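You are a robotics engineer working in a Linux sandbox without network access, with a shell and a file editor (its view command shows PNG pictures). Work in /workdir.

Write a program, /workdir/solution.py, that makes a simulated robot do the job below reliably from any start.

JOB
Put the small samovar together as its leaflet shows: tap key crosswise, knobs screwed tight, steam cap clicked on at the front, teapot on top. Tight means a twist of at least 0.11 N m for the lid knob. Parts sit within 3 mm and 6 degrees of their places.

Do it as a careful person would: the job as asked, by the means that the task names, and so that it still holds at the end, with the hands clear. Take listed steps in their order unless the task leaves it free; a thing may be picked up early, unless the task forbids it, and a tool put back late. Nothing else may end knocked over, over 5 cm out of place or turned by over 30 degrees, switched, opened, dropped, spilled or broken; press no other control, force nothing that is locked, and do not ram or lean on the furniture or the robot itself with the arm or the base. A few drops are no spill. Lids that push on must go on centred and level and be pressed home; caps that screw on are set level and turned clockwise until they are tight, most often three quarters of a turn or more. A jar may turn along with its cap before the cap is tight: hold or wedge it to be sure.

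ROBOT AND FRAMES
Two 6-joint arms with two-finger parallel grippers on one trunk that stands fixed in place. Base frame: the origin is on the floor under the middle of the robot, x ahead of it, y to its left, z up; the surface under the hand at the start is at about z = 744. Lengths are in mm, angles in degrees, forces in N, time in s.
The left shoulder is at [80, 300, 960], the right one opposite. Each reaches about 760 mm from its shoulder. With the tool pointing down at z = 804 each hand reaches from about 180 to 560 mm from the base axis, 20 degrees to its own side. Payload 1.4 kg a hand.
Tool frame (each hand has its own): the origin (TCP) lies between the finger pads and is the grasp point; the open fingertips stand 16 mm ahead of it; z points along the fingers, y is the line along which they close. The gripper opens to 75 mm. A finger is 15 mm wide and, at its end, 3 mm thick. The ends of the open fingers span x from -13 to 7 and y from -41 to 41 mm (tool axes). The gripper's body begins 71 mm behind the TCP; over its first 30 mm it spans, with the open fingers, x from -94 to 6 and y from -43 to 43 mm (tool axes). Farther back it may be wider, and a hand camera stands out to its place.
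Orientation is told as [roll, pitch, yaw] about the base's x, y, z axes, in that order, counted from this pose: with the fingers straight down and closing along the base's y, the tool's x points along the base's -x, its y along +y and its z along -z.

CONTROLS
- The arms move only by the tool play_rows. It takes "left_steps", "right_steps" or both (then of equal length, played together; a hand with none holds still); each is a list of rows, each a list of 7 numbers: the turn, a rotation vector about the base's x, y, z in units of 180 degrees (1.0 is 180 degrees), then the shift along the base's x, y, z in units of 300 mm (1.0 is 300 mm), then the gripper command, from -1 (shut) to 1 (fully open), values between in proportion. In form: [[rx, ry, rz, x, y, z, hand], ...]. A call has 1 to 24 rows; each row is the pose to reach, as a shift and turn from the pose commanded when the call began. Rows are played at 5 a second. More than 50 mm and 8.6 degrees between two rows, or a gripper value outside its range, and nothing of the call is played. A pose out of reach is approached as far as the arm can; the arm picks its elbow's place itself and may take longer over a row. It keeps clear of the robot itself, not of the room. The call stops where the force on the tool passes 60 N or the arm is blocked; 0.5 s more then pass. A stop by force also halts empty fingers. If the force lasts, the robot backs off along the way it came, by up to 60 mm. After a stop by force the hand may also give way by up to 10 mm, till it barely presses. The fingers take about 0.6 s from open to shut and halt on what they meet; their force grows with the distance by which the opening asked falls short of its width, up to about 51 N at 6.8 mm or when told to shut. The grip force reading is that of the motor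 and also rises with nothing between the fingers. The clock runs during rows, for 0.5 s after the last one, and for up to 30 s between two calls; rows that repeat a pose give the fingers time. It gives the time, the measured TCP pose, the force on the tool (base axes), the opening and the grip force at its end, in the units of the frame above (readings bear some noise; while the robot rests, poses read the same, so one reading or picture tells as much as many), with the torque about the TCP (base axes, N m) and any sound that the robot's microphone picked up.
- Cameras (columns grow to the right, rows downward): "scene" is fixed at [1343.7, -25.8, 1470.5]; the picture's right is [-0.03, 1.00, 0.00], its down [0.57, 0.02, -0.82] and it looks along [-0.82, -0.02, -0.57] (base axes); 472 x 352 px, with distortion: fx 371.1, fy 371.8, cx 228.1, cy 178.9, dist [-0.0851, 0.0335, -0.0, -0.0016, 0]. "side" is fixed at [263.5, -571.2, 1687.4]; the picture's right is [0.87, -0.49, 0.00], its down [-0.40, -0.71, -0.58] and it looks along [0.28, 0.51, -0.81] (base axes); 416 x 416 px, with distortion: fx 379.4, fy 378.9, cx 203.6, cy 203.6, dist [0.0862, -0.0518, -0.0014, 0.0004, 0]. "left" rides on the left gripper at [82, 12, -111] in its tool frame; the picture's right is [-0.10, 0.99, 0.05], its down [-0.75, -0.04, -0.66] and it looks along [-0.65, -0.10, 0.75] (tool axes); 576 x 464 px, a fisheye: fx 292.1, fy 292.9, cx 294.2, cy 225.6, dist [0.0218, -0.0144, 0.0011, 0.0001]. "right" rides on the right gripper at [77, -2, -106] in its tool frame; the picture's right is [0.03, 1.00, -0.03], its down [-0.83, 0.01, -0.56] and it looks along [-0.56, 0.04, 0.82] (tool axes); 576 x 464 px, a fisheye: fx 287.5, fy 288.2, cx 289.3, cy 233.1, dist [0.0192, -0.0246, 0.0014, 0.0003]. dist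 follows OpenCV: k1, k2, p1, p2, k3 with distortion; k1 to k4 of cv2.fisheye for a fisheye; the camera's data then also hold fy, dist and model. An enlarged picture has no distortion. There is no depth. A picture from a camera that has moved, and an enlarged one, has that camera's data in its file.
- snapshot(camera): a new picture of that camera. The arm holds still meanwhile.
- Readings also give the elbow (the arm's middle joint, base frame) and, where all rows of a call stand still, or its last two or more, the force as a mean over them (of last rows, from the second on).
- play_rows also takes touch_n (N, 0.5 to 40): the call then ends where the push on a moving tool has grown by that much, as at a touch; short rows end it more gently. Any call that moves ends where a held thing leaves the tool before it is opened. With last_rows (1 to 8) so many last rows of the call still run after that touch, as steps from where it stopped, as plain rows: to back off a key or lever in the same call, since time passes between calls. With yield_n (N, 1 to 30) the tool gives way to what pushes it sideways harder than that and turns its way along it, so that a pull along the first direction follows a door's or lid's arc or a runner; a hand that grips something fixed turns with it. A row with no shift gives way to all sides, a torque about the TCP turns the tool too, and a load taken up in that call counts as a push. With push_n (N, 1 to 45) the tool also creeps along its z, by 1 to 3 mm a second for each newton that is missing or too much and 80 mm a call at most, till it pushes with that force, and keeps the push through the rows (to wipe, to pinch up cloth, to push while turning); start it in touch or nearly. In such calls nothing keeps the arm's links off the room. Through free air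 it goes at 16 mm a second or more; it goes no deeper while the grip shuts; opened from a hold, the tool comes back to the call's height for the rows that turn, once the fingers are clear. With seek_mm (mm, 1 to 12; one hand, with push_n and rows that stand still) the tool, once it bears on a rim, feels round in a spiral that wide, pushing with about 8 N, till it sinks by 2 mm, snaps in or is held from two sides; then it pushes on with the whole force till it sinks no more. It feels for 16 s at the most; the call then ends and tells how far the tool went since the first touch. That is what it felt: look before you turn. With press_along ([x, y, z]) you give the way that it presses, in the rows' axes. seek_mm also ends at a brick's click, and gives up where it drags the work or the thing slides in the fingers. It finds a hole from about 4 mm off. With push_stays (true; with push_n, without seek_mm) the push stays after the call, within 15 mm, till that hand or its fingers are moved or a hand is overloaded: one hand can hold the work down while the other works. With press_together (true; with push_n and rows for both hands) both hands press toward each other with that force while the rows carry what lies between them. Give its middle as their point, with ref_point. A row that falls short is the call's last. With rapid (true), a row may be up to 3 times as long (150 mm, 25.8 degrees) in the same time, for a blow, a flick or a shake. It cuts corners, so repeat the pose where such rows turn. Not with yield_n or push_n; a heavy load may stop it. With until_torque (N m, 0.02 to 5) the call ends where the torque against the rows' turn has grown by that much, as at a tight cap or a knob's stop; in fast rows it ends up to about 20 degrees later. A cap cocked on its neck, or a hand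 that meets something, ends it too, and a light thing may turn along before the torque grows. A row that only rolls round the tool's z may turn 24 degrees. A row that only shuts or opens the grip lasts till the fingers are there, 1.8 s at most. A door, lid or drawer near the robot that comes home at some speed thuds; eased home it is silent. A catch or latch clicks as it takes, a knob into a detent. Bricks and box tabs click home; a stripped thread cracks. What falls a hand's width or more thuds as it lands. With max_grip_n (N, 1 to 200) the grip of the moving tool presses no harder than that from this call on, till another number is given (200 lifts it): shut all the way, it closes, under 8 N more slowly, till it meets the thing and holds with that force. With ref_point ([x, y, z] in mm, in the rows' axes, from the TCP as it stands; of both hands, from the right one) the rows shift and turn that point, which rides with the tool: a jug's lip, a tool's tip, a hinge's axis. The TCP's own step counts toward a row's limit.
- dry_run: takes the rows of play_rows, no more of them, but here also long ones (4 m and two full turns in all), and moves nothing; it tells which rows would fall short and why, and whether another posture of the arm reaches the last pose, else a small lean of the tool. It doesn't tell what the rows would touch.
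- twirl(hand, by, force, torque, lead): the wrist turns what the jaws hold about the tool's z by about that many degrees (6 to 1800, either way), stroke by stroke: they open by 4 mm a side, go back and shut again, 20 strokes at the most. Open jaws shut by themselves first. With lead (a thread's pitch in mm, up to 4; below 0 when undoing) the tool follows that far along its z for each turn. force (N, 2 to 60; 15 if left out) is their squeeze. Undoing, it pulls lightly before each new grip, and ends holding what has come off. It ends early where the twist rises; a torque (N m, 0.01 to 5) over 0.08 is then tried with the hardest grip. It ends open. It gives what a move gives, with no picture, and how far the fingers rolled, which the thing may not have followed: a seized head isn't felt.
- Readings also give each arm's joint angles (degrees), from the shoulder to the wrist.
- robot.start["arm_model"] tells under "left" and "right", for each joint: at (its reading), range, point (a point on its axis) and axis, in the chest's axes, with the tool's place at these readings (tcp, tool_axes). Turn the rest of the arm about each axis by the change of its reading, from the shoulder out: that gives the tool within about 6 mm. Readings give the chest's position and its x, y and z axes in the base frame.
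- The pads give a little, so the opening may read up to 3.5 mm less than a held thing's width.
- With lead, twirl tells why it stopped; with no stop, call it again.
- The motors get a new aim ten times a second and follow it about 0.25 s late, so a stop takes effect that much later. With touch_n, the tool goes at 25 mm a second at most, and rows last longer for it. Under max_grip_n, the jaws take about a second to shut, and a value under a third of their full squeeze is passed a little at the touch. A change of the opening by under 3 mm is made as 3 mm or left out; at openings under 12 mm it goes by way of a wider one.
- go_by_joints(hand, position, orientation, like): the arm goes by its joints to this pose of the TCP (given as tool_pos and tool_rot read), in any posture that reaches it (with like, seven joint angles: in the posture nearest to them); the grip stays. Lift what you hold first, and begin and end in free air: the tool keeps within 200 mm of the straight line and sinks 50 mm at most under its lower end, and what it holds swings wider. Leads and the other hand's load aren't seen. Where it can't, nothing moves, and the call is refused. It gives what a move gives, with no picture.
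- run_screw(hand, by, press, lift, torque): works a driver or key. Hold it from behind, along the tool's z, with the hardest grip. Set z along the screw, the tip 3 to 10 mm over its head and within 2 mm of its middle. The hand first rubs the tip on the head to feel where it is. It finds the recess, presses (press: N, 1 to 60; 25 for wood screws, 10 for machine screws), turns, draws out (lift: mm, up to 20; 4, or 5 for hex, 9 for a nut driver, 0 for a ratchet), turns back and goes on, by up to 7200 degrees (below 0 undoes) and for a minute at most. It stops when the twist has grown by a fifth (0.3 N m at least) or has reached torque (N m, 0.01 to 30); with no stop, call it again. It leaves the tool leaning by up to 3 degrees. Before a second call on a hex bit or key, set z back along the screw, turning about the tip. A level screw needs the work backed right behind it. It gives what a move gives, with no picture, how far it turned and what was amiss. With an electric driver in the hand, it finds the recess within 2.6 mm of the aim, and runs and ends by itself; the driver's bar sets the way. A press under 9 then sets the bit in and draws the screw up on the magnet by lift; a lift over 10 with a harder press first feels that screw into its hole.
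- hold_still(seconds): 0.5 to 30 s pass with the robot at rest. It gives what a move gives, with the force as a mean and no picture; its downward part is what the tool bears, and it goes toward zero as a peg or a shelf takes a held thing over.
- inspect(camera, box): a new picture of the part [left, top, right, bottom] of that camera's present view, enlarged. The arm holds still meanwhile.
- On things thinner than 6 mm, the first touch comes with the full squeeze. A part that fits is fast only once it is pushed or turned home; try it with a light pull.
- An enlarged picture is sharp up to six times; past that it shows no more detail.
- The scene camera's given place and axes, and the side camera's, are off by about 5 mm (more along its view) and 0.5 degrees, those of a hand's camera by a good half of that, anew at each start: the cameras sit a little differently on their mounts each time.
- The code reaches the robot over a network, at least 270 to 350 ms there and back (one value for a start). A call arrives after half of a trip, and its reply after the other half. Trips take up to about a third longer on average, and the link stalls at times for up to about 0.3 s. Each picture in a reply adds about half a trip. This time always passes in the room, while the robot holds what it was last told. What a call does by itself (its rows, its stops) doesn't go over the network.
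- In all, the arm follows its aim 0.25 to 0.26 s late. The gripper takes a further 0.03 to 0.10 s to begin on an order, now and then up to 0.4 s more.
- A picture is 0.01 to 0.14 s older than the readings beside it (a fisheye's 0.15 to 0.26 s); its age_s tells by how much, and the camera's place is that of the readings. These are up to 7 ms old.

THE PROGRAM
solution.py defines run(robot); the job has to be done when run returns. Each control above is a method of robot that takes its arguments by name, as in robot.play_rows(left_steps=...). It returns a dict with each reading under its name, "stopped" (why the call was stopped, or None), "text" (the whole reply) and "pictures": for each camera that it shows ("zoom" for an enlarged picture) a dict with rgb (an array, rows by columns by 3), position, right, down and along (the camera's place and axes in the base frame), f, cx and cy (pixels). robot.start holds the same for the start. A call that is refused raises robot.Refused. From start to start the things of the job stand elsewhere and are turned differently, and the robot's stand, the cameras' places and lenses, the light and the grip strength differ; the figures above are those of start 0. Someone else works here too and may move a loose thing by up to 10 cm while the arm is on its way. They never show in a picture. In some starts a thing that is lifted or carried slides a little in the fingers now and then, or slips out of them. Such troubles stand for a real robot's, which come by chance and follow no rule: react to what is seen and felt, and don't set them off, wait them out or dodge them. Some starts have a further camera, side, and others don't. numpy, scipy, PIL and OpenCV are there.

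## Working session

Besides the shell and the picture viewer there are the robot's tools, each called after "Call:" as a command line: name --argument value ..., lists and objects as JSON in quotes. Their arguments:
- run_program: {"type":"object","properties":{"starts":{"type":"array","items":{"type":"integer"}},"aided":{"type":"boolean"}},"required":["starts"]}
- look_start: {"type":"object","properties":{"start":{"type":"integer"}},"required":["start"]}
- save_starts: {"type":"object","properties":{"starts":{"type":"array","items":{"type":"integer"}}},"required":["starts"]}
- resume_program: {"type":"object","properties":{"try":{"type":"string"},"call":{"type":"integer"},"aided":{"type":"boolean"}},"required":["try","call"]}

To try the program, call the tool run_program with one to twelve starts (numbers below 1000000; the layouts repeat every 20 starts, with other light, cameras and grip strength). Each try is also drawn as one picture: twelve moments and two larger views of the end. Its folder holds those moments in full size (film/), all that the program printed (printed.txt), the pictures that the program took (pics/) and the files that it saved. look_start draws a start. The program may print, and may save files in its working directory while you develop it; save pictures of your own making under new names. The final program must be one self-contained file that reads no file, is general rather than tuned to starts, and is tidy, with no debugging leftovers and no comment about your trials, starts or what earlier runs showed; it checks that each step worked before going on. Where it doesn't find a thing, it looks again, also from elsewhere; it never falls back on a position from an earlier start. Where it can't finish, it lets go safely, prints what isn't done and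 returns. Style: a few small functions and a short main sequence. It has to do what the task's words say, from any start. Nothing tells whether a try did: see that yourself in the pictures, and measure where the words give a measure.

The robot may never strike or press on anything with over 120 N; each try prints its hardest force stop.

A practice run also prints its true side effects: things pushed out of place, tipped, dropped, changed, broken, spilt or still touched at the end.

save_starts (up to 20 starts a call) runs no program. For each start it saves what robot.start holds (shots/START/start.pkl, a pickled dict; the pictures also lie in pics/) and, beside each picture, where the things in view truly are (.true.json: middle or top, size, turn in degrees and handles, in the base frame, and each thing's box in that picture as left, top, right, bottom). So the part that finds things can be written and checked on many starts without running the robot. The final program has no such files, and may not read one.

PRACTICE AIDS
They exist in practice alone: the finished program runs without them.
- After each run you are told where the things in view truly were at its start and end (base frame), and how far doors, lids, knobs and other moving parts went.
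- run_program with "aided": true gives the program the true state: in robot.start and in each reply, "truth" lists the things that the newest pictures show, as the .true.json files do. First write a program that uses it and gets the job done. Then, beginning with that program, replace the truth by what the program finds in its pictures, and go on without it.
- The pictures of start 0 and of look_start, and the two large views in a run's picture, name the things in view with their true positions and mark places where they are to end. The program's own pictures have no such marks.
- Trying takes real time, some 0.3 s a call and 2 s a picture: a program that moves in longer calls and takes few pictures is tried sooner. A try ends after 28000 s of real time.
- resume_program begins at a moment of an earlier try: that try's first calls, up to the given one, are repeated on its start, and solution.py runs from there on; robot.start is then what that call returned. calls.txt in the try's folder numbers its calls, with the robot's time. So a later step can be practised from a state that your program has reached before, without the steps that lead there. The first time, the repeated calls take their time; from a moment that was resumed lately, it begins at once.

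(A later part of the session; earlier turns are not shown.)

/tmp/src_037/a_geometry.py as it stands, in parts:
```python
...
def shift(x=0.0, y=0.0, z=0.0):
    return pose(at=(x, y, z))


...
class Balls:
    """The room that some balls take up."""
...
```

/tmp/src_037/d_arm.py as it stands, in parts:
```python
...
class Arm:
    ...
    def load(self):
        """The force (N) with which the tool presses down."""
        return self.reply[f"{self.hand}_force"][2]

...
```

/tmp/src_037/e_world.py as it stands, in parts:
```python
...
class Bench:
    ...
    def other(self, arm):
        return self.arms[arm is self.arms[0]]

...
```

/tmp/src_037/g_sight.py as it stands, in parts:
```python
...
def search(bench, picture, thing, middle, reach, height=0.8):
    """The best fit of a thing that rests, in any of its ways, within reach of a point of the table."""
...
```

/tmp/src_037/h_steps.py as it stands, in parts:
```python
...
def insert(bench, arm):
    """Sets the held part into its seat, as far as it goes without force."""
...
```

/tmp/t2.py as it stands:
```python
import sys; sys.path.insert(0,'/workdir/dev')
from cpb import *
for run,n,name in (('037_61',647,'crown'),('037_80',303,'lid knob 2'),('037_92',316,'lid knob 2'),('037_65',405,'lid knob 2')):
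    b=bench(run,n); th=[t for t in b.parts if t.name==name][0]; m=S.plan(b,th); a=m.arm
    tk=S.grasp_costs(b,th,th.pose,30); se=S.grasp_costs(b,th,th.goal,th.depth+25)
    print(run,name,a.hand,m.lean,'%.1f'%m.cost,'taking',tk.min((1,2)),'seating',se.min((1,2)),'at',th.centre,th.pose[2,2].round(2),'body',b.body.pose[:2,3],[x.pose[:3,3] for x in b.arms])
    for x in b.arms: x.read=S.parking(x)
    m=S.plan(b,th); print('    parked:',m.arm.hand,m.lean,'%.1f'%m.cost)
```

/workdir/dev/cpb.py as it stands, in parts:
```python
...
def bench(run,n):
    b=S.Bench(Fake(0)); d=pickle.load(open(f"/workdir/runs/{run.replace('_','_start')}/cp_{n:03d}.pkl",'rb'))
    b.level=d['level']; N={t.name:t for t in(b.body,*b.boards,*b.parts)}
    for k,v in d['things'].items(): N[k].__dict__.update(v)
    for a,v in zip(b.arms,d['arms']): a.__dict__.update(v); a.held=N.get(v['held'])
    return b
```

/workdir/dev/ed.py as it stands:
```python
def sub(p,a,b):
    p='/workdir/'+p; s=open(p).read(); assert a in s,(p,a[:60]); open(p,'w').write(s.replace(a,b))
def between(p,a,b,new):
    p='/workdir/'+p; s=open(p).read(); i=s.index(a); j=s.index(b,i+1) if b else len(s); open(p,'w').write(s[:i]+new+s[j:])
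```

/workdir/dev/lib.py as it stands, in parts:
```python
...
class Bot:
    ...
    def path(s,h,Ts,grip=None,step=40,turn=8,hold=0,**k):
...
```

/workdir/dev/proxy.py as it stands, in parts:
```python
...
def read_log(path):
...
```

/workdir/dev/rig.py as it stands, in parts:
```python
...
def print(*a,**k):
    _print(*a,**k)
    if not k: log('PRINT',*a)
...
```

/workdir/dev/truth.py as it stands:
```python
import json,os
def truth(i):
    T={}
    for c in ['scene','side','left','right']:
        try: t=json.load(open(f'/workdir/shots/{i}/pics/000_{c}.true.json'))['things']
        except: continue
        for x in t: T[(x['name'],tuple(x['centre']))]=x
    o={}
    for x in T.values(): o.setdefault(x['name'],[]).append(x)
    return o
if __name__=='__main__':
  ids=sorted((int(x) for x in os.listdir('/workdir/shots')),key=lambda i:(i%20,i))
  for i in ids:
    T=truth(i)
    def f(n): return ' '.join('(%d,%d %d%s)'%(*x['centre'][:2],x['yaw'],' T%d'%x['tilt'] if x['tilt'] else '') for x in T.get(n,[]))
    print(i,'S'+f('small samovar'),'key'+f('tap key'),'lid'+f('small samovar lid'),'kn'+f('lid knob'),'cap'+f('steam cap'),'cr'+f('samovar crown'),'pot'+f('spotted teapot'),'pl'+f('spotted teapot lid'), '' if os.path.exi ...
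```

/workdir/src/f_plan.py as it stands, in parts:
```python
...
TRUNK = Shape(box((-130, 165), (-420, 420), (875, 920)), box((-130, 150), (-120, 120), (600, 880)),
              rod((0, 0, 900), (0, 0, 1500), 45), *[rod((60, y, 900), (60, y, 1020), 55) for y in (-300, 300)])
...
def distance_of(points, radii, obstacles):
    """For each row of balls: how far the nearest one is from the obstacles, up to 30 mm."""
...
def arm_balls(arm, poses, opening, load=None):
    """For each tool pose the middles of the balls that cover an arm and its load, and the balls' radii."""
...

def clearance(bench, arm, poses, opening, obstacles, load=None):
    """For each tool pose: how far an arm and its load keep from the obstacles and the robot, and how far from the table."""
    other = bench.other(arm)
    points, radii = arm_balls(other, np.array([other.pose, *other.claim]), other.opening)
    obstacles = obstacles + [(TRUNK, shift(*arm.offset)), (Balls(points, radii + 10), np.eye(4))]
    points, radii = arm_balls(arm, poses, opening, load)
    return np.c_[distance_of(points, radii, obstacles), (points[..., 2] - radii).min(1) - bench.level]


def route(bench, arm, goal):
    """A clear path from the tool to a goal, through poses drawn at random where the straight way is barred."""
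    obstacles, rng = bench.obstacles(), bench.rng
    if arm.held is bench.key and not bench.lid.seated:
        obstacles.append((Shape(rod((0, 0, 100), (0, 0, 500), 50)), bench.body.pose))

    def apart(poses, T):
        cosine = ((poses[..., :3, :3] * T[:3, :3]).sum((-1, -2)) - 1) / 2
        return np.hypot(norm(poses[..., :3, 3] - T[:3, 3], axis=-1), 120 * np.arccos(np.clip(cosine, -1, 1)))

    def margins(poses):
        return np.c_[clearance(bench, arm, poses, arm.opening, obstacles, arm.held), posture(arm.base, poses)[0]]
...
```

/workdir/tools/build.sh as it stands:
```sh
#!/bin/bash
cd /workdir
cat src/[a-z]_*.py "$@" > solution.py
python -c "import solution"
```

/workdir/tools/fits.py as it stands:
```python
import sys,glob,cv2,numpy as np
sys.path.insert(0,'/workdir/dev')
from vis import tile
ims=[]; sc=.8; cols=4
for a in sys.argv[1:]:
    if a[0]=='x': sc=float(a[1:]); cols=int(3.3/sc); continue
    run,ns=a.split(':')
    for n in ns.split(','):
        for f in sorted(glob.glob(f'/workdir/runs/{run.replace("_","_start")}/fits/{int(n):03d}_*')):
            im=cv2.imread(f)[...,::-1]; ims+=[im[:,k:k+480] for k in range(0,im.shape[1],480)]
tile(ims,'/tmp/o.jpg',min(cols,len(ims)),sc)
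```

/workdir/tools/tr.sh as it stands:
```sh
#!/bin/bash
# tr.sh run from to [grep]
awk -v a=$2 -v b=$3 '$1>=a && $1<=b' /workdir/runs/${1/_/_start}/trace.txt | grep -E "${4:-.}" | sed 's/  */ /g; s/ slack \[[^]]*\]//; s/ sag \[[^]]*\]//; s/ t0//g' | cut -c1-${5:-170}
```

```bash
cd /workdir; python - <<'EOF'
import sys; sys.path.insert(0,'dev')
from ed import *
between('src/f_plan.py','def clearance(','def route(','''def room_taken(arm, poses):
    """An arm at some tool poses, as an obstacle for the other arm."""
    points, radii = arm_balls(arm, np.array(poses), arm.opening)
    return Balls(points, radii + 10), np.eye(4)


def clearance(bench, arm, poses, opening, obstacles, load=None):
    """For each tool pose: how far an arm and its load keep from the obstacles and the robot, and how far from the table."""
    holding = [room_taken(other, other.claim) for other in bench.arms if other.claim and other is not arm]
    points, radii = arm_balls(arm, poses, opening, load)
    return np.c_[distance_of(points, radii, [*obstacles, *holding, (TRUNK, shift(*arm.offset))]),
                 (points[..., 2] - radii).min(1) - bench.level]


''')
sub('src/f_plan.py','''    obstacles, rng = bench.obstacles(), bench.rng
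''','''    other, rng = bench.other(arm), bench.rng
    obstacles = bench.obstacles() + [room_taken(other, [other.pose])]
''')
EOF
tools/build.sh; python /tmp/t2.py | cut -c1-70; grep -n PRINT runs/037_start75/trace.txt | cut -c1-150; grep -n "checkpoint" runs/037_start75/trace.txt | cut -c1-80
```

```text
037_61 crown right 35 5.0 taking [18.1  2.5] seating [2.5 2.5] at [ 58
    parked: right 35 5.0
037_80 lid knob 2 left 90 11.0 taking [0.1 inf] seating [0. 0.] at [53
    parked: left 90 11.0
037_92 lid knob 2 right 25 0.0 taking [0.1 0. ] seating [0.6 0. ] at [
    parked: right 25 0.0
037_65 lid knob 2 right 35 0.1 taking [0. 0.] seating [0. 0.] at [434.
    parked: right 35 0.1
307:341    PRINT lid knob 2: the fingers have met something
356:399    PRINT lid knob 2: it is not to be seen on its seat
373:413    PRINT lid knob 2: it is not to be seen on its seat
392:432    PRINT lid knob 2: it is not where it was
408:449    PRINT lid knob 2: enough
409:449  PRINT Giving up enough
412:449  PRINT Not done: lid knob 2, steam cap, crown, teapot, teapot lid
14: 17  === checkpoint survey
44: 59    === checkpoint tap key seated
48: 61  === checkpoint tap key done
82:113    === checkpoint lid seated
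107:133  === checkpoint lid done
134:164    === checkpoint lid knob 1 seated
228:267      === checkpoint lid knob 1 wound
240:282      === checkpoint lid knob 1 steadied
268:305      === checkpoint lid knob 1 wound
277:311  === checkpoint lid knob 1 done
321:355    === checkpoint survey
349:394    === checkpoint lid knob 2 seated
367:409    === checkpoint survey
385:427    === checkpoint survey
407:449    === checkpoint survey
```

```bash
cd /workdir; tools/tr.sh 037_75 305 450 'see|held|plan|PRINT|settle|lower|push|find lid|nearby|MISFIT|max_grip' 190
```

```text
306 see l lid 0.55/366 off [5.7 -16.6 -5.7] err[-1.4 -12.0 -5.1] yaw1 tilt0/0
307 see l lid knob 1 0.69/558 off [5.7 -16.8 -5.7] err[-1.0 -12.3 -6.0] yaw0 tilt0/0
307 MISFIT lid knob 1 [0.5 0.1 -0.2 0.0] true 467 85 925 y-18 / 466 32 909 y-92 / 435 31 848 y-87
311 plan lid knob 2 left lean 5 w 22.6 cost 3.7 stopover
314 see l lid knob 2 0.65/551 off [12.3 -19.0 -6.1] err[0.7 -11.6 -6.1] yaw0 tilt0/0
316 settle l x1 left [0.5 0.5 -1.0 0.0 0.2 -0.1] 
317 see l lid knob 2 0.67/559 off [11.8 -17.9 -7.2] err[0.7 -11.6 -6.1] yaw0 tilt0/0
319 settle l x1 left [0.2 0.9 -0.7 -0.0 0.0 0.0] 
320 play l 1 [0.0 0.0 0.0 0.0 0.0 0.0] {'max_grip_n': 200.0} g0 -> open 21.3 F [-0.9 -0.1 0.1] Mz 0.01
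322 held lid knob 2 0.65/480 hold [-1.6 0.1 15.6] axis [-8.8 -0.4 -99.6] to goal [-431.7 -198.0 -118.5 0.2 0.7 0.0]
324 held lid knob 2 0.63/480 hold [-1.6 0.1 15.5] axis [-8.7 -0.4 -99.6] to goal [-315.6 -165.4 -123.6 0.4 0.1 0.0]
325 settle l x1 left [-0.0 -0.2 -0.3 -0.1 0.0 0.1] 
327 lower l x2 left [-0.9 0.2 -7.7 0.1 0.2 0.2] 7.7
331 plan lid knob 2 left lean 30 w 22.6 cost 0.4 
333 see l lid knob 2 0.62/564 off [8.5 -20.4 0.9] err[-1.3 -17.8 1.6] yaw0 tilt0/0
335 settle l x1 left [-0.4 0.4 -1.2 0.1 0.0 0.1] 
336 see l lid knob 2 0.64/559 off [9.6 -19.9 0.5] err[-1.3 -17.8 1.6] yaw0 tilt0/0
341 settle l x4 left [-2.1 -0.3 -6.1 0.7 0.3 -0.5] False
341 PRINT lid knob 2: the fingers have met something
355 find lid knob 2 0.51 err[-3.9 -11.3 -6.1] yaw0 tilt0/0
355 plan lid knob 2 left lean 30 w 22.6 cost 1.8 
357 see l lid knob 2 0.51/565 off [7.6 -18.4 -6.0] err[-3.9 -11.3 -6.1] yaw0 tilt0/0
359 settle l x1 left [1.1 0.2 -0.3 -0.1 -0.0 0.1] 
360 see l lid knob 2 0.51/558 off [7.4 -18.7 -6.5] err[-3.9 -11.3 -6.1] yaw0 tilt0/0
363 settle l x2 left [0.6 -0.2 0.8 0.0 -0.1 0.1] 
364 play l 1 [0.0 0.0 0.0 0.0 0.0 0.0] {'max_grip_n': 200.0} g0 -> open 21.6 F [-0.5 0.2 0.1] Mz -0.01
366 held lid knob 2 0.66/484 hold [0.4 0.0 13.7] axis [-49.8 0.0 -86.7] to goal [211.3 167.4 -120.3 0.1 0.6 0.0]
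368 held lid knob 2 0.51/485 hold [0.5 0.0 13.6] axis [-49.4 -0.0 -87.0] to goal [1.7 -0.3 40.0 -0.1 -0.8 0.0]
370 see l lid 0.43/681 off [6.3 -14.6 -6.8] err[-1.6 -11.8 -5.6] yaw169 tilt0/0
375 settle l x5 left [2.1 -1.3 1.3 -0.2 -0.6 0.0] 
376 held lid knob 2 0.49/477 hold [0.5 -0.0 13.7] axis [-50.9 0.1 -86.1] to goal [1.1 2.7 15.8 0.6 1.3 0.0]
378 see l lid 0.35/611 off [6.0 -17.1 -6.9] err[-1.6 -12.8 -5.6] yaw153 tilt0/0
380 settle l x2 left [1.1 0.1 0.1 0.0 -0.2 0.1] 
381 held lid knob 2 0.54/476 hold [0.5 -0.0 13.7] axis [-50.8 0.2 -86.1] to goal [0.1 1.2 16.8 -0.2 0.1 0.0]
383 see l lid 0.34/626 off [6.5 -16.9 -6.7] err[-1.6 -12.8 -5.6] yaw152 tilt0/0
384 settle l x1 left [0.3 -0.3 -0.3 0.2 -0.1 0.0] 
388 lower l x4 left [-1.4 1.4 -1.2 0.6 0.4 0.1] 1.2
390 push [2.7 -2.2 -3.2 -0.1] F [1.3 -0.7 0.6] Mz 0.06 481 82 926 y38 t1 | 466 34 909 y-76 | 435 31 848 y-87
394 plan_strokes lid knob 2 left lean 35 w 22.6 cost 4.9 120
396 see l lid 0.46/357 off [6.0 -18.5 -6.0] err[-1.6 -13.8 -5.6] yaw164 tilt0/0
397 see l lid knob 2 0.00/0 off [6.0 -18.5 -6.0] err[-15.3 -8.3 -3.1] yaw0 tilt0/0
398 see l lid 0.51/346 off [5.9 -18.5 -6.1] err[-1.6 -13.8 -5.6] yaw-117 tilt0/0
399 see l lid knob 2 0.00/0 off [5.9 -18.5 -6.1] err[-39.9 -53.2 -3.1] yaw0 tilt0/0
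399 PRINT lid knob 2: it is not to be seen on its seat
409 plan_strokes lid knob 2 right lean 55 w 22.6 cost 9.1 90
412 see r lid 0.49/291 off [3.4 -20.4 -7.7] err[-1.6 -13.8 -5.1] yaw1 tilt0/0
413 see r lid knob 2 0.22/429 off [2.9 -20.4 -7.8] err[-5.3 -119.4 20.1] yaw0 tilt0/0
413 PRINT lid knob 2: it is not to be seen on its seat
427 find lid knob 2 0.32 err[-200.9 142.5 -162.9] yaw0 tilt91/0
427 plan lid knob 2 left lean 55 w 22.6 cost 6.7 
430 see l lid knob 2 0.00/0 off [5.9 -18.5 -6.1] err[-200.9 142.5 -162.9] yaw0 tilt91/0
431 nearby lid knob 2 False False
432 nearby lid knob 2 False False
432 PRINT lid knob 2: it is not where it was
449 find lid knob 2 0.33 err[95.9 0.8 -172.2] yaw0 tilt92/0
449 PRINT lid knob 2: enough
449 PRINT Giving up enough
449 PRINT Not done: lid knob 2, steam cap, crown, teapot, teapot lid
```

```bash
cd /workdir; tools/tr.sh 037_75 0 450 ' samovar err' 190; grep -h ' samovar err' runs/03[3-7]*/trace.txt | awk '{print $6}' | sort | uniq -c | sort -k1nr | tr '\n' ' '; python /tmp/fa.py 037_75:l:327,341; cat src/c_vision.py
```

```text
 10 samovar err[-1.7 -12.3 -0.5] yaw-1 tilt0/0 level 741.9
348 samovar err[60.9 -9.5 -1.0] yaw179 tilt0/0 level 741.9
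404 samovar err[-2.0 -12.1 -0.5] yaw-1 tilt0/0 level 741.9
418 samovar err[-2.0 -12.1 -0.5] yaw-1 tilt0/0 level 741.9
440 samovar err[-2.1 -12.1 -0.4] yaw-1 tilt0/0 level 741.9
     31 yaw0      16 yaw-0      15 yaw-1       9 yaw1       1 yaw179 327 [303. 285. 792.] z [   9.   -3. -100.] joints [  1.  11.   0. 136.  25.  88.  -9.] elbow,wrist,hinge [ 144.  281. 1212.  324.  278. 1035.  331.  278.  961.] pin [-100.    2.   -9.] F [-0.1, 0.5, 5.1]
     trunk [150. 148. 150. 150. 150. 150. 150. 150.  33.]
341 [304. 289. 796.] z [ 30. -42. -86.] joints [-13.   2.   0. 150.  12.  61. -59.] elbow,wrist,hinge [ 101.  287. 1224.  261.  325. 1033.  277.  328.  961.] pin [-95. -22. -22.] F [0.7, 1.2, -0.8]
     trunk [120. 113.  95. 103. 136. 150. 112. 122.  56.]


# ---------------------------------------------------------------- pictures

class Lens:
    """A camera's data: turns points in the camera's axes into pixels."""

    def __init__(self, data):
        u, _, v = np.linalg.svd(np.array([data["right"], data["down"], data["along"]], float).T)
        self.pose = pose(u @ v, data["position"])
        self.focal = np.array([data["f"], data.get("fy", data["f"])])
        self.middle = np.array([data["cx"], data["cy"]])
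        self.size = np.array(data["rgb"].shape[1::-1])
        self.model, self.dist = data.get("model"), data.get("dist")

    def pixels(self, points):
        if self.model == "fisheye":
            r = norm(points[..., :2], axis=-1, keepdims=True) + 1e-9
            angle = np.arctan2(r, points[..., 2:])
            flat = points[..., :2] / r * angle * np.polyval([*self.dist[3::-1], 1], np.minimum(angle, 1.5) ** 2)
        else:
            flat = points[..., :2] / np.maximum(points[..., 2:], 1e-3)
            if self.model == "radial":
                r2 = np.minimum((flat ** 2).sum(-1, keepdims=True), 1)
                flat = flat * (1 + self.dist[0] * r2 + self.dist[1] * r2 ** 2)
        return flat * self.focal + self.middle


class Picture(Lens):
    """An enlarged picture. Its pose is the camera's in the frame in which things are fitted."""

    def __init__(self, data):
        super().__init__(data)
        self.rgb = data["rgb"]
        self.blockers, self.riders = [], 0
        self._fields = {}

    def project(self, points):
        return self.pixels(apply(inv(self.pose), points))

    def move(self, change):
        """Moves the camera, and with it the first blockers, which ride on its hand."""
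        self.pose = change @ self.pose
        self.blockers = [(shape, change @ T if k < self.riders else T) for k, (shape, T) in enumerate(self.blockers)]

    def rays(self, pixels):
        flat = (np.asarray(pixels, float) - self.middle) / self.focal
        return unit(np.concatenate([flat, np.ones_like(flat[..., :1])], -1)) @ self.pose[:3, :3].T

    def scale(self, point):
        """Pixels to the millimetre at a point."""
        return self.focal[0] / max(apply(inv(self.pose), point)[2], 1)

    @cached_property
    def brightness(self):
        return np.median(self.rgb.max(2)) + 1

    @cached_property
    def tones(self):
        return 20 * np.sqrt(self.rgb.astype(np.float32) + 12)

    @cached_property
    def smooth(self):
        return cv2.GaussianBlur(self.tones, (0, 0), 0.9)

    def field(self, step):
        """How clear an edge is at each pixel and which way it runs, as a doubled angle, in a picture step times smaller."""
        if step not in self._fields:
            small = cv2.GaussianBlur(self.tones, (0, 0), 0.5 + 0.6 * step)[::step, ::step]
            gx, gy = cv2.Sobel(small, -1, 1, 0) / 8, cv2.Sobel(small, -1, 0, 1) / 8
            xx, yy, xy = (cv2.GaussianBlur((a * b).sum(2), (0, 0), 0.6) for a, b in ((gx, gx), (gy, gy), (gx, gy)))
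            around = cv2.dilate(xx + yy, np.ones((5, 5), np.uint8))
            self._fields[step] = np.dstack([xx - yy, 2 * xy]) / (0.6 * (xx + yy) + 0.4 * around + 12)[..., None]
        return self._fields[step]


def outline(picture, shape, T, count=300):
    """About count evenly spread points on the lines of a shape that show in a picture, and the lines' directions."""
    eye = apply(inv(T), picture.pose[:3, 3])
    e = shape.edges
    view = eye - (e[:, :3] + e[:, 3:6]) / 2
    faces = ((e[:, 6:9] * view).sum(1) > 0).astype(int) + ((e[:, 9:12] * view).sum(1) > 0)
    rows = np.flatnonzero(np.where(faces == 2, e[:, 13], (faces == 1) * e[:, 12]))
    ends = picture.project(apply(T, e[rows, :6].reshape(-1, 2, 3)))
    length = norm(np.diff(np.clip(ends, -20, picture.size + 20), axis=1)[:, 0], axis=1)
    length *= ((ends.max(1) > 0) & (ends.min(1) < picture.size)).all(1)
    total = np.cumsum(length)
    if not len(total) or total[-1] < 10:
        return np.zeros((0, 3)), np.zeros((0, 3))
    marks = np.arange(0.5, total[-1], max(total[-1] / count / 1.5, 2.0))
    k = np.searchsorted(total, marks)
    a, b = e[rows[k], :3], e[rows[k], 3:6]
    points = b + (a - b) * ((total[k] - marks) / length[k])[:, None]
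    pixels = picture.project(apply(T, points))
    keep = ((pixels > 3) & (pixels < picture.size - 4)).all(1)
    for other, place in [(shape, T), *picture.blockers]:
        if keep.any():
            keep[keep] = ~other.hides(apply(inv(place) @ T, points[keep]), apply(inv(place), picture.pose[:3, 3]))
    return points[keep], unit(b - a)[keep]


def normals(picture, T, points, ways):
    """Where outline points lie in a picture, and the outline's normals there."""
    pixels = picture.project(apply(T, points))
    along = unit(picture.project(apply(T, points + 0.1 * ways)) - pixels)
    return pixels, along[:, ::-1] * [1, -1]


def edges_across(picture, pixels, across, reach):
    """The offsets along each normal, and at each offset how clear an edge peaks there and just where."""
    offsets = np.arange(-reach - 2, reach + 3)
    grid = (pixels[:, None] + offsets[:, None] * across[:, None]).astype(np.float32)
    along = (across[:, None, ::-1] * [1, -1]).astype(np.float32)
    strips = [cv2.remap(picture.smooth, grid + s * along, None, cv2.INTER_LINEAR, borderMode=cv2.BORDER_REPLICATE)
              for s in (-2, 0, 2)]
    strip = sum(strips) / 3
    slope = norm(strip[:, 2:] - strip[:, :-2], axis=2) / 2
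    sideways = norm(strips[2] - strips[0], axis=2)[:, 2:-2] / 4
    before, peak, after = slope[:, :-2], slope[:, 1:-1], slope[:, 2:]
    clear = peak ** 2 / (peak ** 2 + 6 + 6 * sideways ** 2) * ((peak >= before) & (peak > after) & (peak > 1))
    return offsets[2:-2] + 0.5 * (after - before) / np.maximum(2 * peak - before - after, 1e-3) * (clear > 0), clear


def slopes(picture, T, points, pixels, across):
    """By how many pixels each part of a step would move the outline points along their normals."""
    world = apply(T, points)
    slope = np.stack([((picture.project(world + 0.01 * e) - pixels) * across).sum(1) / 0.01 for e in np.eye(3)], 1)
    return np.c_[slope, np.radians(np.cross(world - T[:3, 3], slope))]


def trust_in(clear, off, width):
    return clear / (1 + (off / width) ** 2) ** 2


def pull(picture, T, points, ways, width):
    """For each outline point: how far off its likeliest edge lies, how far to trust that, and how a step would move it."""
    pixels, across = normals(picture, T, points, ways)
    offsets, clear = edges_across(picture, pixels, across, int(2.5 * width) + 1)
    likely = trust_in(clear, offsets, width)
    best = np.arange(len(points)), likely.argmax(1)
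    return offsets[best], likely[best], slopes(picture, T, points, pixels, across)


class Fit:
    """A fitted pose, how well the outline matches (0 to 1), how many points it has and how closely they fix the pose."""

    def __init__(self, T, match=0.0, points=0, information=np.zeros((6, 6))):
        self.pose, self.match, self.points, self.information = T, match, points, information


def firmness(spread):
    return np.diag(1 / np.square(spread)) if np.ndim(spread) == 1 else np.linalg.inv(spread)


def explore(pictures, shape, T, prior, spread, scatter):
    """The best of many quick fits that begin at poses round T, with outlines scattered by about so many pixels."""
    reach, stiffness, tables = int(6 * scatter) + 4, firmness(spread), []
    for picture in pictures:
        points, ways = outline(picture, shape, T, 320 // len(pictures))
        if len(points) > 5:
            pixels, across = normals(picture, T, points, ways)
            tables.append((*edges_across(picture, pixels, across, reach), slopes(picture, T, points, pixels, across)))
    if not tables:
        return T
    offsets, clear, slope = map(np.concatenate, zip(*tables))
    each, grid, squares = np.arange(len(slope)), np.arange(-reach, reach + 1), slope[:, :, None] * slope[:, None]
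    steps = np.random.default_rng(0).multivariate_normal(np.zeros(6), np.linalg.inv(squares.mean(0) / scatter ** 2 + stiffness), 120)
    steps *= np.linspace(0, 1, len(steps))[:, None] ** 0.3
    for width in np.geomspace(0.7 * scatter + 0.6, 1.3, 3):
        likeliest = (clear[:, None] * np.float32(trust_in(1, grid - grid[:, None], width))).argmax(2)
        for _ in range(3):
            at = steps @ slope.T
            edge = each, likeliest[each, np.clip(np.round(at).astype(int) + reach, 0, 2 * reach)]
            off, strain = offsets[edge] - at, gap(T, prior) - steps
            trust = trust_in(clear[edge], off, width)
            weight = trust / (2.5 * width) ** 2
            steps += np.linalg.solve(np.tensordot(weight, squares, 1) + stiffness, ((weight * off) @ slope + strain @ stiffness)[..., None])[..., 0]
    return moved(T, steps[(trust.mean(1) - 0.003 * (strain @ stiffness * strain).sum(1)).argmax()])


def refine(pictures, shape, T, prior, spread, widths=(4, 2.5, 1.5, 1.0), count=300):
    """Moves a pose till the shape's outline lies on the pictures' edges; spread tells how far prior may be off."""
    stiffness = firmness(spread)
    for width in widths:
        lines = [(p, *outline(p, shape, T, count)) for p in pictures]
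        lines = [line for line in lines if len(line[1]) > 5]
        if not lines:
            return Fit(T)
        for _ in range(4):
            off, trust, slope = map(np.concatenate, zip(*(pull(p, T, points, ways, width) for p, points, ways in lines)))
            weighted = slope.T * trust / (2.5 * width) ** 2
            information = weighted @ slope
            T = moved(T, np.linalg.solve(information + stiffness, weighted @ off + stiffness @ gap(T, prior)))
    return Fit(T, trust.mean(), len(trust), information)


def slide(picture, shape, T, reach, grain):
    """Slides a shape's outline over a picture by up to reach mm, in steps of about grain mm.

    Gives the score of every shift, and a function that tells which pixel the shape's centre has after a shift.
    """
    centre = apply(T, shape.centre)
    step = int(np.clip(round(grain * picture.scale(centre)), 1, 8))
    r = int(np.clip(reach * picture.scale(centre), step, picture.size.max()) / step)
    points, ways = outline(picture, shape, T, 110)
    scores = np.zeros((2 * r + 1, 2 * r + 1), np.float32)
    if len(points) > 12:
        pixels, across = normals(picture, T, points, ways)
        field = picture.field(step)
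        first, second = (np.pad(field[..., k], r + 1) for k in (0, 1))
        for (u, v), (x, y) in zip(np.round(pixels / step).astype(int) + 1, across.astype(np.float32)):
            window = slice(v, v + 2 * r + 1), slice(u, u + 2 * r + 1)
            scores += first[window] * (x * x - y * y) + second[window] * (2 * x * y)
        scores /= len(points) + 8
    return scores, picture.project(centre) + step * (np.moveaxis(np.indices(scores.shape)[::-1], 0, -1) - r)


def peaks(scores, count):
    """The places of the highest local maxima."""
    rows, columns = np.nonzero((scores >= cv2.dilate(scores, np.ones((5, 5), np.uint8))) & (scores > 0))
    order = np.argsort(-scores[rows, columns])[:count]
    return list(zip(rows[order], columns[order]))


def best_turn(picture, shape, T, turns):
    """Turns a pose about its own axis, within a range, till the shape's marks lie on the picture's edges."""
    def score(turn):
        points, ways = outline(picture, shape.marks, T @ spin(turn), 70)
        return pull(picture, T @ spin(turn), points, ways, 2.5)[1].sum() / (len(points) + 10) if len(points) else 0

    def merit(U):
        points, ways = outline(picture, shape.marks, U, 3000)
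        favour = 1.25 if abs(gap(T, U)[5]) < 6 else 1
        return favour * (pull(picture, U, points, ways, 1.0)[1] - 0.15).sum() if len(points) else 0

    step = np.clip(np.degrees(4 / picture.scale(T[:3, 3]) / shape.radius), 0.8, 3)
    angles = np.arange(-turns, turns, step)
    tops = [T @ spin(angles[k]) for _, k in peaks(np.array([[score(a) for a in angles]], np.float32), 10 if turns > 30 else 4)]
    return max([refine([picture], shape, U, U, [2, 2, 2, 1, 1, 2], (2, 1.2)).pose for U in [T] + tops], key=merit)


def candidates(picture, shape, guesses, reach, level):
    """Poses near the guessed ones at which the outline may lie, each with its guess, the likeliest first.

    With level, they keep the guesses' heights; else their distances from the camera.
    """
    found, eye = [], picture.pose[:3, 3]
    for T in guesses:
        scores, pixels = slide(picture, shape, T, reach, shape.radius / 40)
        line = apply(T, shape.centre) - eye
        for place in peaks(scores, 3):
            ray = picture.rays(pixels[place])
            turn = swing(line, ray)
            change = shift(*(ray * line[2] / ray[2] - line)) if level else pose(turn, eye - turn @ eye)
            found.append((scores[place], change @ T, change @ T if level else T))
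    found.sort(key=lambda f: -f[0])
    return [(start, guess) for score, start, guess in found if score > 0.5 * found[0][0]]


def locate(pictures, shape, starts, spread, turns=0, merit=lambda fit: fit.match * fit.points / (fit.points + 10)):
    """The best fit of a shape from some candidates; spread gives how far a guess may be off."""
    fits = [(refine(pictures[:1], shape.core if turns > 30 else shape, start, guess, spread(guess), (5, 3, 2), 160), guess)
            for start, guess in starts]
    if not fits:
        return Fit(np.eye(4))
    best, guess = max(fits, key=lambda f: merit(f[0]))
    scatter = np.clip(0.02 * shape.radius * pictures[0].scale(best.pose[:3, 3]), 1.5, 5)
    T = rough = explore(pictures[:1], shape.core if turns > 30 else shape, best.pose, guess, spread(guess), scatter)
    if shape.marks and turns:
        T = best_turn(pictures[0], shape, rough, turns)
        guess = guess @ spin(gap(rough, T)[5])
    T = explore(pictures, shape, T, guess, spread(guess), max(scatter / 2, 1.5))
    return refine(pictures, shape, T, guess, spread(guess), (1.5, 1.0), 400)


def fit_near(picture, shape, guesses, reach, spread, turns=0, grain=0.05):
    """The best fit of a shape within reach of any guessed pose; grain is the share by which its distance is varied."""
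    line = apply(guesses[0], shape.centre) - picture.pose[:3, 3]
    count = int(0.7 * reach / (grain * norm(line)))
    guesses = [shift(*(grain * k * line)) @ T for T in guesses for k in range(-count, count + 1)]
    starts = candidates(picture, shape.core if turns > 30 else shape, guesses, reach, level=False)
    return locate([picture], shape, starts[:6], lambda _: spread, turns)


def enlarge(robot, camera, lens, point, radius):
    """An enlarged picture of a ball, whose middle is given in the camera's axes."""
    sideways = unit(np.cross([0, 1, 0], point))
    rim = lens.pixels(point + radius * np.array([sideways, -sideways, *np.outer([1, -1], unit(np.cross(point, sideways)))]))
    half = np.clip((rim.max(0) - rim.min(0)) / 2, lens.size.min() / 14, lens.size.min() * 0.4)
    middle = np.clip((rim.max(0) + rim.min(0)) / 2, half, lens.size - half)
    corners = np.round(np.r_[middle - half, middle + half]).astype(int).tolist()
    return Picture(robot.inspect(camera=camera, box=corners)["pictures"]["zoom"])
```

```bash
cd /workdir; python /tmp/fa.py 037_75:l:325,326,327,335,337,338,339,340,362,363 | cut -c1-250; python - <<'EOF'
import sys; sys.path[:0]=['/workdir','/workdir/dev']
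from proxy import read_log
L=read_log('runs/037_start75/log.pks')
for e in L:
    if e.get('n') in (327,339,340) and 'st' in e: print(e['n'],e['st'].get('left_moment'),e['st'].get('text','')[-200:])
import pickle
d=pickle.load(open('shots/0/start.pkl','rb'))
for j in d['arm_model']['left'] if isinstance(d['arm_model']['left'],list) else d['arm_model']['left'].items(): print(j)
EOF
python tools/fits.py 037_75:324,333,336 
```

```text
325 [302. 285. 795.] z [   8.   -2. -100.] joints [  1.  11.   0. 136.  25.  88.  -9.] elbow,wrist,hinge [ 142.  281. 1212.  324.  278. 1038.  330.  278.  964.] pin [-100.    2.   -8.] F [-1.0, -0.5, -0.6]
     trunk [150. 147. 150. 150. 150. 150. 150. 150.  32.]
326 [303. 285. 792.] z [   9.   -2. -100.] joints [  1.  11.   0. 137.  24.  89.  -9.] elbow,wrist,hinge [ 143.  281. 1212.  324.  277. 1036.  330.  277.  962.] pin [-100.    2.   -9.] F [0.5, 0.0, 1.2]
     trunk [150. 147. 150. 150. 150. 150. 150. 150.  32.]
327 [303. 285. 792.] z [   9.   -3. -100.] joints [  1.  11.   0. 136.  25.  88.  -9.] elbow,wrist,hinge [ 144.  281. 1212.  324.  278. 1035.  331.  278.  961.] pin [-100.    2.   -9.] F [-0.1, 0.5, 5.1]
     trunk [150. 148. 150. 150. 150. 150. 150. 150.  33.]
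335 [299. 293. 812.] z [ 29. -42. -86.] joints [-14.  -1.   0. 148.  19.  61. -62.] elbow,wrist,hinge [  83.  283. 1225.  259.  328. 1050.  274.  331.  978.] pin [-95. -24. -20.] F [1.6, 1.2, -0.3]
     trunk [129. 129.  93. 100. 133. 150. 110. 119.  54.]
337 [299. 293. 809.] z [ 29. -41. -86.] joints [-14.  -2.   0. 149.  18.  62. -61.] elbow,wrist,hinge [  84.  284. 1224.  258.  327. 1048.  273.  331.  975.] pin [-95. -24. -21.] F [-1.4, -0.7, 0.4]
     trunk [128. 127.  91.  98. 132. 150. 108. 118.  52.]
338 [303. 289. 795.] z [ 29. -41. -86.] joints [-13.   2.   0. 150.  12.  62. -59.] elbow,wrist,hinge [ 100.  287. 1224.  260.  323. 1033.  276.  327.  961.] pin [-95. -21. -22.] F [-2.0, 2.3, 8.4]
     trunk [120. 113.  94. 102. 135. 150. 111. 121.  54.]
339 [304. 289. 795.] z [ 29. -42. -86.] joints [-13.   3.   0. 150.  12.  61. -60.] elbow,wrist,hinge [ 103.  288. 1224.  262.  325. 1032.  278.  329.  960.] pin [-95. -22. -21.] F [-2.2, 2.1, 13.5]
     trunk [120. 112.  95. 103. 136. 150. 113. 122.  56.]
340 [304. 289. 794.] z [ 29. -42. -86.] joints [-13.   3.   0. 150.  12.  61. -59.] elbow,wrist,hinge [ 103.  288. 1224.  262.  324. 1032.  277.  327.  960.] pin [-95. -22. -22.] F [-5.4, 4.8, 19.9]
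     trunk [120. 111.  95. 103. 136. 150. 113. 122.  56.]
362 [305. 282. 783.] z [ 18.  47. -86.] joints [ 11.   7.   0. 146.  18. 119.  82.] elbow,wrist,hinge [ 121.  271. 1215.  281.  241. 1023.  288.  239.  949.] pin [-98.  19. -10.] F [0.3, -0.8, 0.8]
     lid knob 2 [150. 150. 150. 150. 150. 150. 145. 108. 145.]
     trunk [118. 109. 112. 116. 150. 150. 122. 128.  79.]
363 [304. 282. 781.] z [ 18.  47. -87.] joints [ 10.   8.   0. 146.  18. 119.  82.] elbow,wrist,hinge [ 123.  271. 1215.  281.  242. 1021.  289.  240.  947.] pin [-98.  18. -10.] F [0.4, 0.4, 0.0]
     lid knob 2 [150. 150. 150. 150. 150. 150. 143. 106. 144.]
     trunk [116. 109. 113. 117. 150. 150. 123. 128.  79.]
327 [-0.03, 0.07, -0.01] [87.1, -347.8, 1222.1]
left joints allow a turn about the tool's z of: [110.0, -130.0]
chest position: [-0.0, -0.2, 959.9]
chest axes: [[1.0, 0.0, 0.0001], [0.0, 1.0, 0.0001], [-0.0001, -0.0001, 1.0]]
339 [-0.16, 0.34, -0.04]  [87.1, -347.8, 1222.1]
left joints allow a turn about the tool's z of: [50.0, -200.0]
chest position: [-0.1, -0.2, 959.9]
chest axes: [[1.0, 0.0, 0.0002], [0.0, 1.0, 0.0001], [-0.0002, -0.0001, 1.0]]
340 [-0.25, 0.43, -0.19] : [87.1, -347.8, 1222.1]
left joints allow a turn about the tool's z of: [50.0, -40.0]
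chest position: [-0.2, -0.2, 959.9]
chest axes: [[1.0, 0.0, 0.0003], [0.0, 1.0, 0.0001], [-0.0003, -0.0001, 1.0]]
('at', [0.2, 26.96, 0.0, 93.24, 59.8, 89.71, -0.28])
('range', [[-148.0, 173.0], [-88.0, 118.0], [0.0, 0.0], [2.0, 175.0], [-88.0, 88.0], [2.0, 178.0], [-118.0, 118.0]])
('point', [[60.0, 300.0, -40.9], [80.0, 299.9, 0.0], [80.0, 299.9, 0.0], [199.7, 299.5, 235.3], [441.6, 298.7, 163.9], [481.1, 298.6, 89.9], [441.6, 298.5, 54.6]])
('axis', [[0.0, 0.0, -1.0], [0.0034, 1.0, 0.0], [0.0, 0.0, 0.0], [0.0034, 1.0, 0.0], [0.0034, 1.0, 0.0], [1.0, -0.0034, 0.0], [0.0, 0.0051, 1.0]])
('slides', [False, False, False, False, False, False, False])
('tcp', [397.6, 298.2, -76.4])
('tool_axes', [[-1.0, 0.0082, 0.0], [0.0082, 1.0, -0.0051], [0.0, -0.0051, -1.0]])
```

View /tmp/o.jpg

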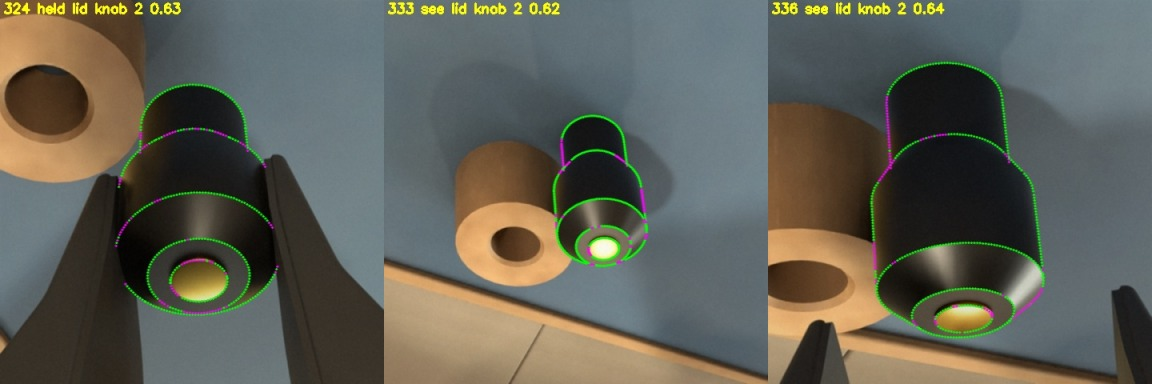

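```bash
cd /workdir; grep -h 'lid board' runs/037_start75/trace.txt; cat dev/t_surv.py; cat dev/t_find.py | head -60; python - <<'EOF'
import sys; sys.path[:0]=['/workdir','/workdir/dev']
from truth import truth
for i in range(20):
    print(i,[ (round(t['samovar lid board'][0]['yaw']) if 'samovar lid board' in t else None, round(t['small samovar'][0]['yaw'])) for t in map(truth,(i,i+20,i+40))], end='; ')
import pickle,numpy as np
for n in (17,355):
  d=pickle.load(open(f'runs/037_start75/cp_{n:03d}.pkl','rb')); T=d['things']['lid board']['pose']; print(T[:3,3],np.degrees(np.arctan2(T[1,0],T[0,0])),T@[51,-89,0,1],d['things']['tap key']['pose'][:3,3])
EOF
```

```text
 12    lid board err[-103.4 -12.1 -6.0] yaw2 tilt0/0
350      lid board 
406      lid board 
420      lid board 
442      lid board 
from replay import *
for f in sorted(glob.glob('/workdir/runs/03[0-3]*/log.pks'))[int(sys.argv[1])::2]:
    R=Fake(); R.snaps={}; R.queue=[]; T=[]
    i=int(f.split('start')[1].split('/')[0])
    for e in entries(f):
        if e['call']=='snapshot': R.snaps[e['cam']]=e['pic']; R.start={**e['st'],'pictures':{}}
        if e['call']=='inspect' and e['cam'] not in HANDS: R.queue.append(e); T+=e.get('truth') or []
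        if e['call']=='see': break
    if len(R.snaps)<2 or not T: continue
    RIG.robot=R; R.truth=T; b=Bench(R); restore(b,pickle.load(open(sorted(glob.glob(f.replace('log.pks','cp_*')))[0],'rb')))
    for t in b.parts: t.pose=None
    o=f[14:25]
    for th in sorted(b.parts,key=lambda t:-t.shape.radius):
        best=Fit(np.eye(4))
        for e in R.queue:
            p=Picture(dec(e['pic'])); place=np.r_[th.home.pose[:2,3],b.level]; p.blockers=[(TRUNK,np.eye(4))]
            if e['n']>R.queue[0]['n']+(7 if any(q['cam']=='side' for q in R.queue) else 3) and norm(p.project(place)-p.size/2)<90 and best.match<GOOD:
                best=max(best,search(b,p,th,place,175),key=lambda f:f.match)
        t=true_of(th,best.pose); d=norm((apply(best.pose,th.shape.centre)-t['centre'])[:2]) if t else 0
        if best.match>FAIR: th.pose=best.pose
        o+=' %s %.2f%s'%(th.name[-3:].strip(),best.match,'!'*int(d>28))
    print(o,flush=True)
import os; os.environ['OPENBLAS_NUM_THREADS']='1'
import sys; sys.path.insert(0,'/workdir/dev'); sys.path.insert(0,'/workdir')
import solution as S, numpy as np, time, glob, pickle
from proxy import read_log
from truth import truth
S.Arm.find_fingers=lambda s:None
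class Fake:
    def __init__(s,i): s.start=pickle.load(open(f'/workdir/shots/{i}/start.pkl','rb'))
    def snapshot(s,camera): return s.start
TN={'samovar':'small samovar','lid board':'samovar lid board','lid':'small samovar lid','crown':'samovar crown','teapot':'spotted teapot','teapot lid':'spotted teapot lid','lid knob 1':'lid knob','lid knob 2':'lid knob'}
def err(T,thing,pose,off):
    L=T.get(TN.get(thing.name,thing.name))
    if not L: return None
    c=S.apply(pose,thing.shape.centre)-off; t=min(L,key=lambda t:S.norm(t['centre']-c))
    return c-t['centre'], S.wrap(S.heading(pose[:,0])-t['yaw'],thing.period) if thing.period and t['tilt']<5 else 0, S.angle_between(pose[:3,2],S.UP)-t['tilt']
if __name__=='__main__':
  for f in sorted(glob.glob('/workdir/runs/010_*/log.pks'))[int(sys.argv[1])::2]:
    i=int(f.split('start')[1].split('/')[0]); L=read_log(f); T=truth(i)
    for cam in sys.argv[2:]:
        b=S.Bench(Fake(i)); P={e['name']:S.Picture(e['pic']) for e in L if e['cam']==cam and 'pic' in e}; o=f'{i} {cam} '; off=np.zeros(3); t0=time.time()
        for th in [b.body,b.lid,b.pot,b.crown,b.pot_lid,*b.knobs,b.key,b.cap]:
            n=TN.get((th.home or th).name,(th.home or th).name)
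            if n not in P or n not in T: continue
            mid=np.r_[T[n][0]['centre'][:2],b.level]
            fit=S.search(b,P[n],th,mid,170 if th.parent else 40); e=err(T,th,fit.pose,off)
            if e is None: continue
            if th is b.body: off=e[0]; b.level=fit.pose[2,3]; e=(0*off,*e[1:])
            bad=S.norm(e[0])>9 or abs(e[1])>5 or abs(e[2])>12
            o+=f"{th.name[-5:].replace(' ','')}:{fit.match:.2f}"+(f"!({S.norm(e[0]):.0f},{e[1]:.0f},{e[2]:.0f})" if bad else '')+' '
            if 0:
                from models import draw
                pic=b.blocked(P[n],th); im=draw(pic,[(th.shape,fit.pose)],size=708); S.cv2.putText(im,f'{i} {th.name} {fit.match:.2f} {e[0].round()}',(4,20),0,.7,(255,0,0),2)
                S.cv2.imwrite(f'/tmp/bad/{i}_{cam}_{th.name.replace(" ","")}.png',im[...,::-1])
            if fit.match>.2: th.pose=fit.pose
        print(o,'%.0fs'%(time.time()-t0),flush=True)
0 [(-109, -101), (None, -101), (-109, -101)]; 1 [(-69, 84), (-69, 84), (-69, 84)]; 2 [(-99, -94), (-99, -94), (-99, -94)]; 3 [(-81, -90), (-81, -90), (-81, -90)]; 4 [(-106, -101), (-106, -101), (-106, -101)]; 5 [(-116, -110), (-116, -110), (-116, -110)]; 6 [(-94, -76), (-94, -76), (-94, -76)]; 7 [(-89, -79), (-89, -79), (-89, -79)]; 8 [(-94, -79), (-94, -79), (-94, -79)]; 9 [(-103, 90), (-103, 90), (-103, 90)]; 10 [(-90, -108), (-90, -108), (-90, -108)]; 11 [(-103, -106), (-103, -106), (-103, -106)]; 12 [(None, -90), (None, -90), (None, -90)]; 13 [(-79, -97), (-79, -97), (-79, -97)]; 14 [(-85, -98), (-85, -98), (-85, -98)]; 15 [(-92, -85), (-92, -85), (-92, -85)]; 16 [(-106, -128), (-106, -128), (-106, -128)]; 17 [(-68, -63), (-68, -63), (-68, -63)]; 18 [(-83, -113), (-83, -113), (-83, -113)]; 19 [(-107, -77), (-107, -77), (-107, -77)]; [276.56688364 317.88755763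 741.95572034] -90.17270302290612 [187.41356214 267.15605595 741.95763178   1.        ] [274.21847265 286.16974287 750.94447253]
[383.36359625 314.4266459  741.94699116] -90.88289600383757 [293.58831224 264.80408674 741.94881501   1.        ] [566.43824248  24.54810357 807.64318388]
```

```bash
cd /workdir; for f in runs/03[0-7]*/trace.txt; do python - "$f" <<'EOF'
import sys,re
f=sys.argv[1]; s=None; o=[]
for l in open(f):
    m=re.search(r'^ *(\d+) +(samovar|lid board|teapot board) err\[(.*?)\] yaw(-?\d+)',l)
    if m:
        v=list(map(float,m[3].split()))
        if m[2]=='samovar': s=v
        elif s and (abs(v[0]-s[0])>9 or abs(v[1]-s[1])>9 or abs(int(m[4]))>4): o.append((m[1],m[2],round(v[0]-s[0]),round(v[1]-s[1]),m[4]))
if o: print(f,o)
EOF
done; cat tools/raw.py; python tools/raw.py s500 037_75:11,12,345,346,347,348; grep -E "^ *(7|8|9|10|11|12|13|14|34[4-9]|350)\b" runs/037_start75/calls.txt | cut -c1-100
```

```text
runs/037_start75/trace.txt [('12', 'lid board', -102, 0, '2')]
import sys,cv2,pickle,numpy as np
sys.path.insert(0,'/workdir/dev')
from vis import tile
ims=[]; size=600; crop=1.; cols=3
for a in sys.argv[1:]:
    if a[0]=='s': size=int(a[1:]); cols=max(1,1600//size); continue
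    if a[0]=='c': crop=float(a[1:]); continue
    run,ns=a.split(':'); ns=[int(n) for n in ns.split(',')]
    f=open(f'/workdir/runs/{run.replace("_","_start")}/log.pks','rb')
    while 1:
        try: e=pickle.load(f)
        except EOFError: break
        if 'pic' in e and e['n'] in ns:
            im=cv2.imdecode(e['pic']['rgb'],1); h,w=im.shape[:2]; r=int(min(h,w)*crop/2)
            im=im[h//2-r:h//2+r,w//2-r:w//2+r]
            if e['cam'] in('left','right'): im=im[::-1,::-1]
            ims.append(cv2.resize(im,(size,size),interpolation=cv2.INTER_CUBIC))
tile(ims,'/tmp/o.jpg',min(cols,len(ims)),1)
7 10.3 s inspect
8 11.5 s inspect
9 12.9 s inspect
10 14.4 s inspect
11 16.1 s inspect
12 16.7 s inspect
13 17.4 s inspect
14 18.0 s inspect
344 949.9 s play_rows
345 950.3 s inspect
346 951.6 s inspect
347 953.1 s inspect
348 954.6 s inspect
349 956.7 s inspect
350 957.3 s inspect
```

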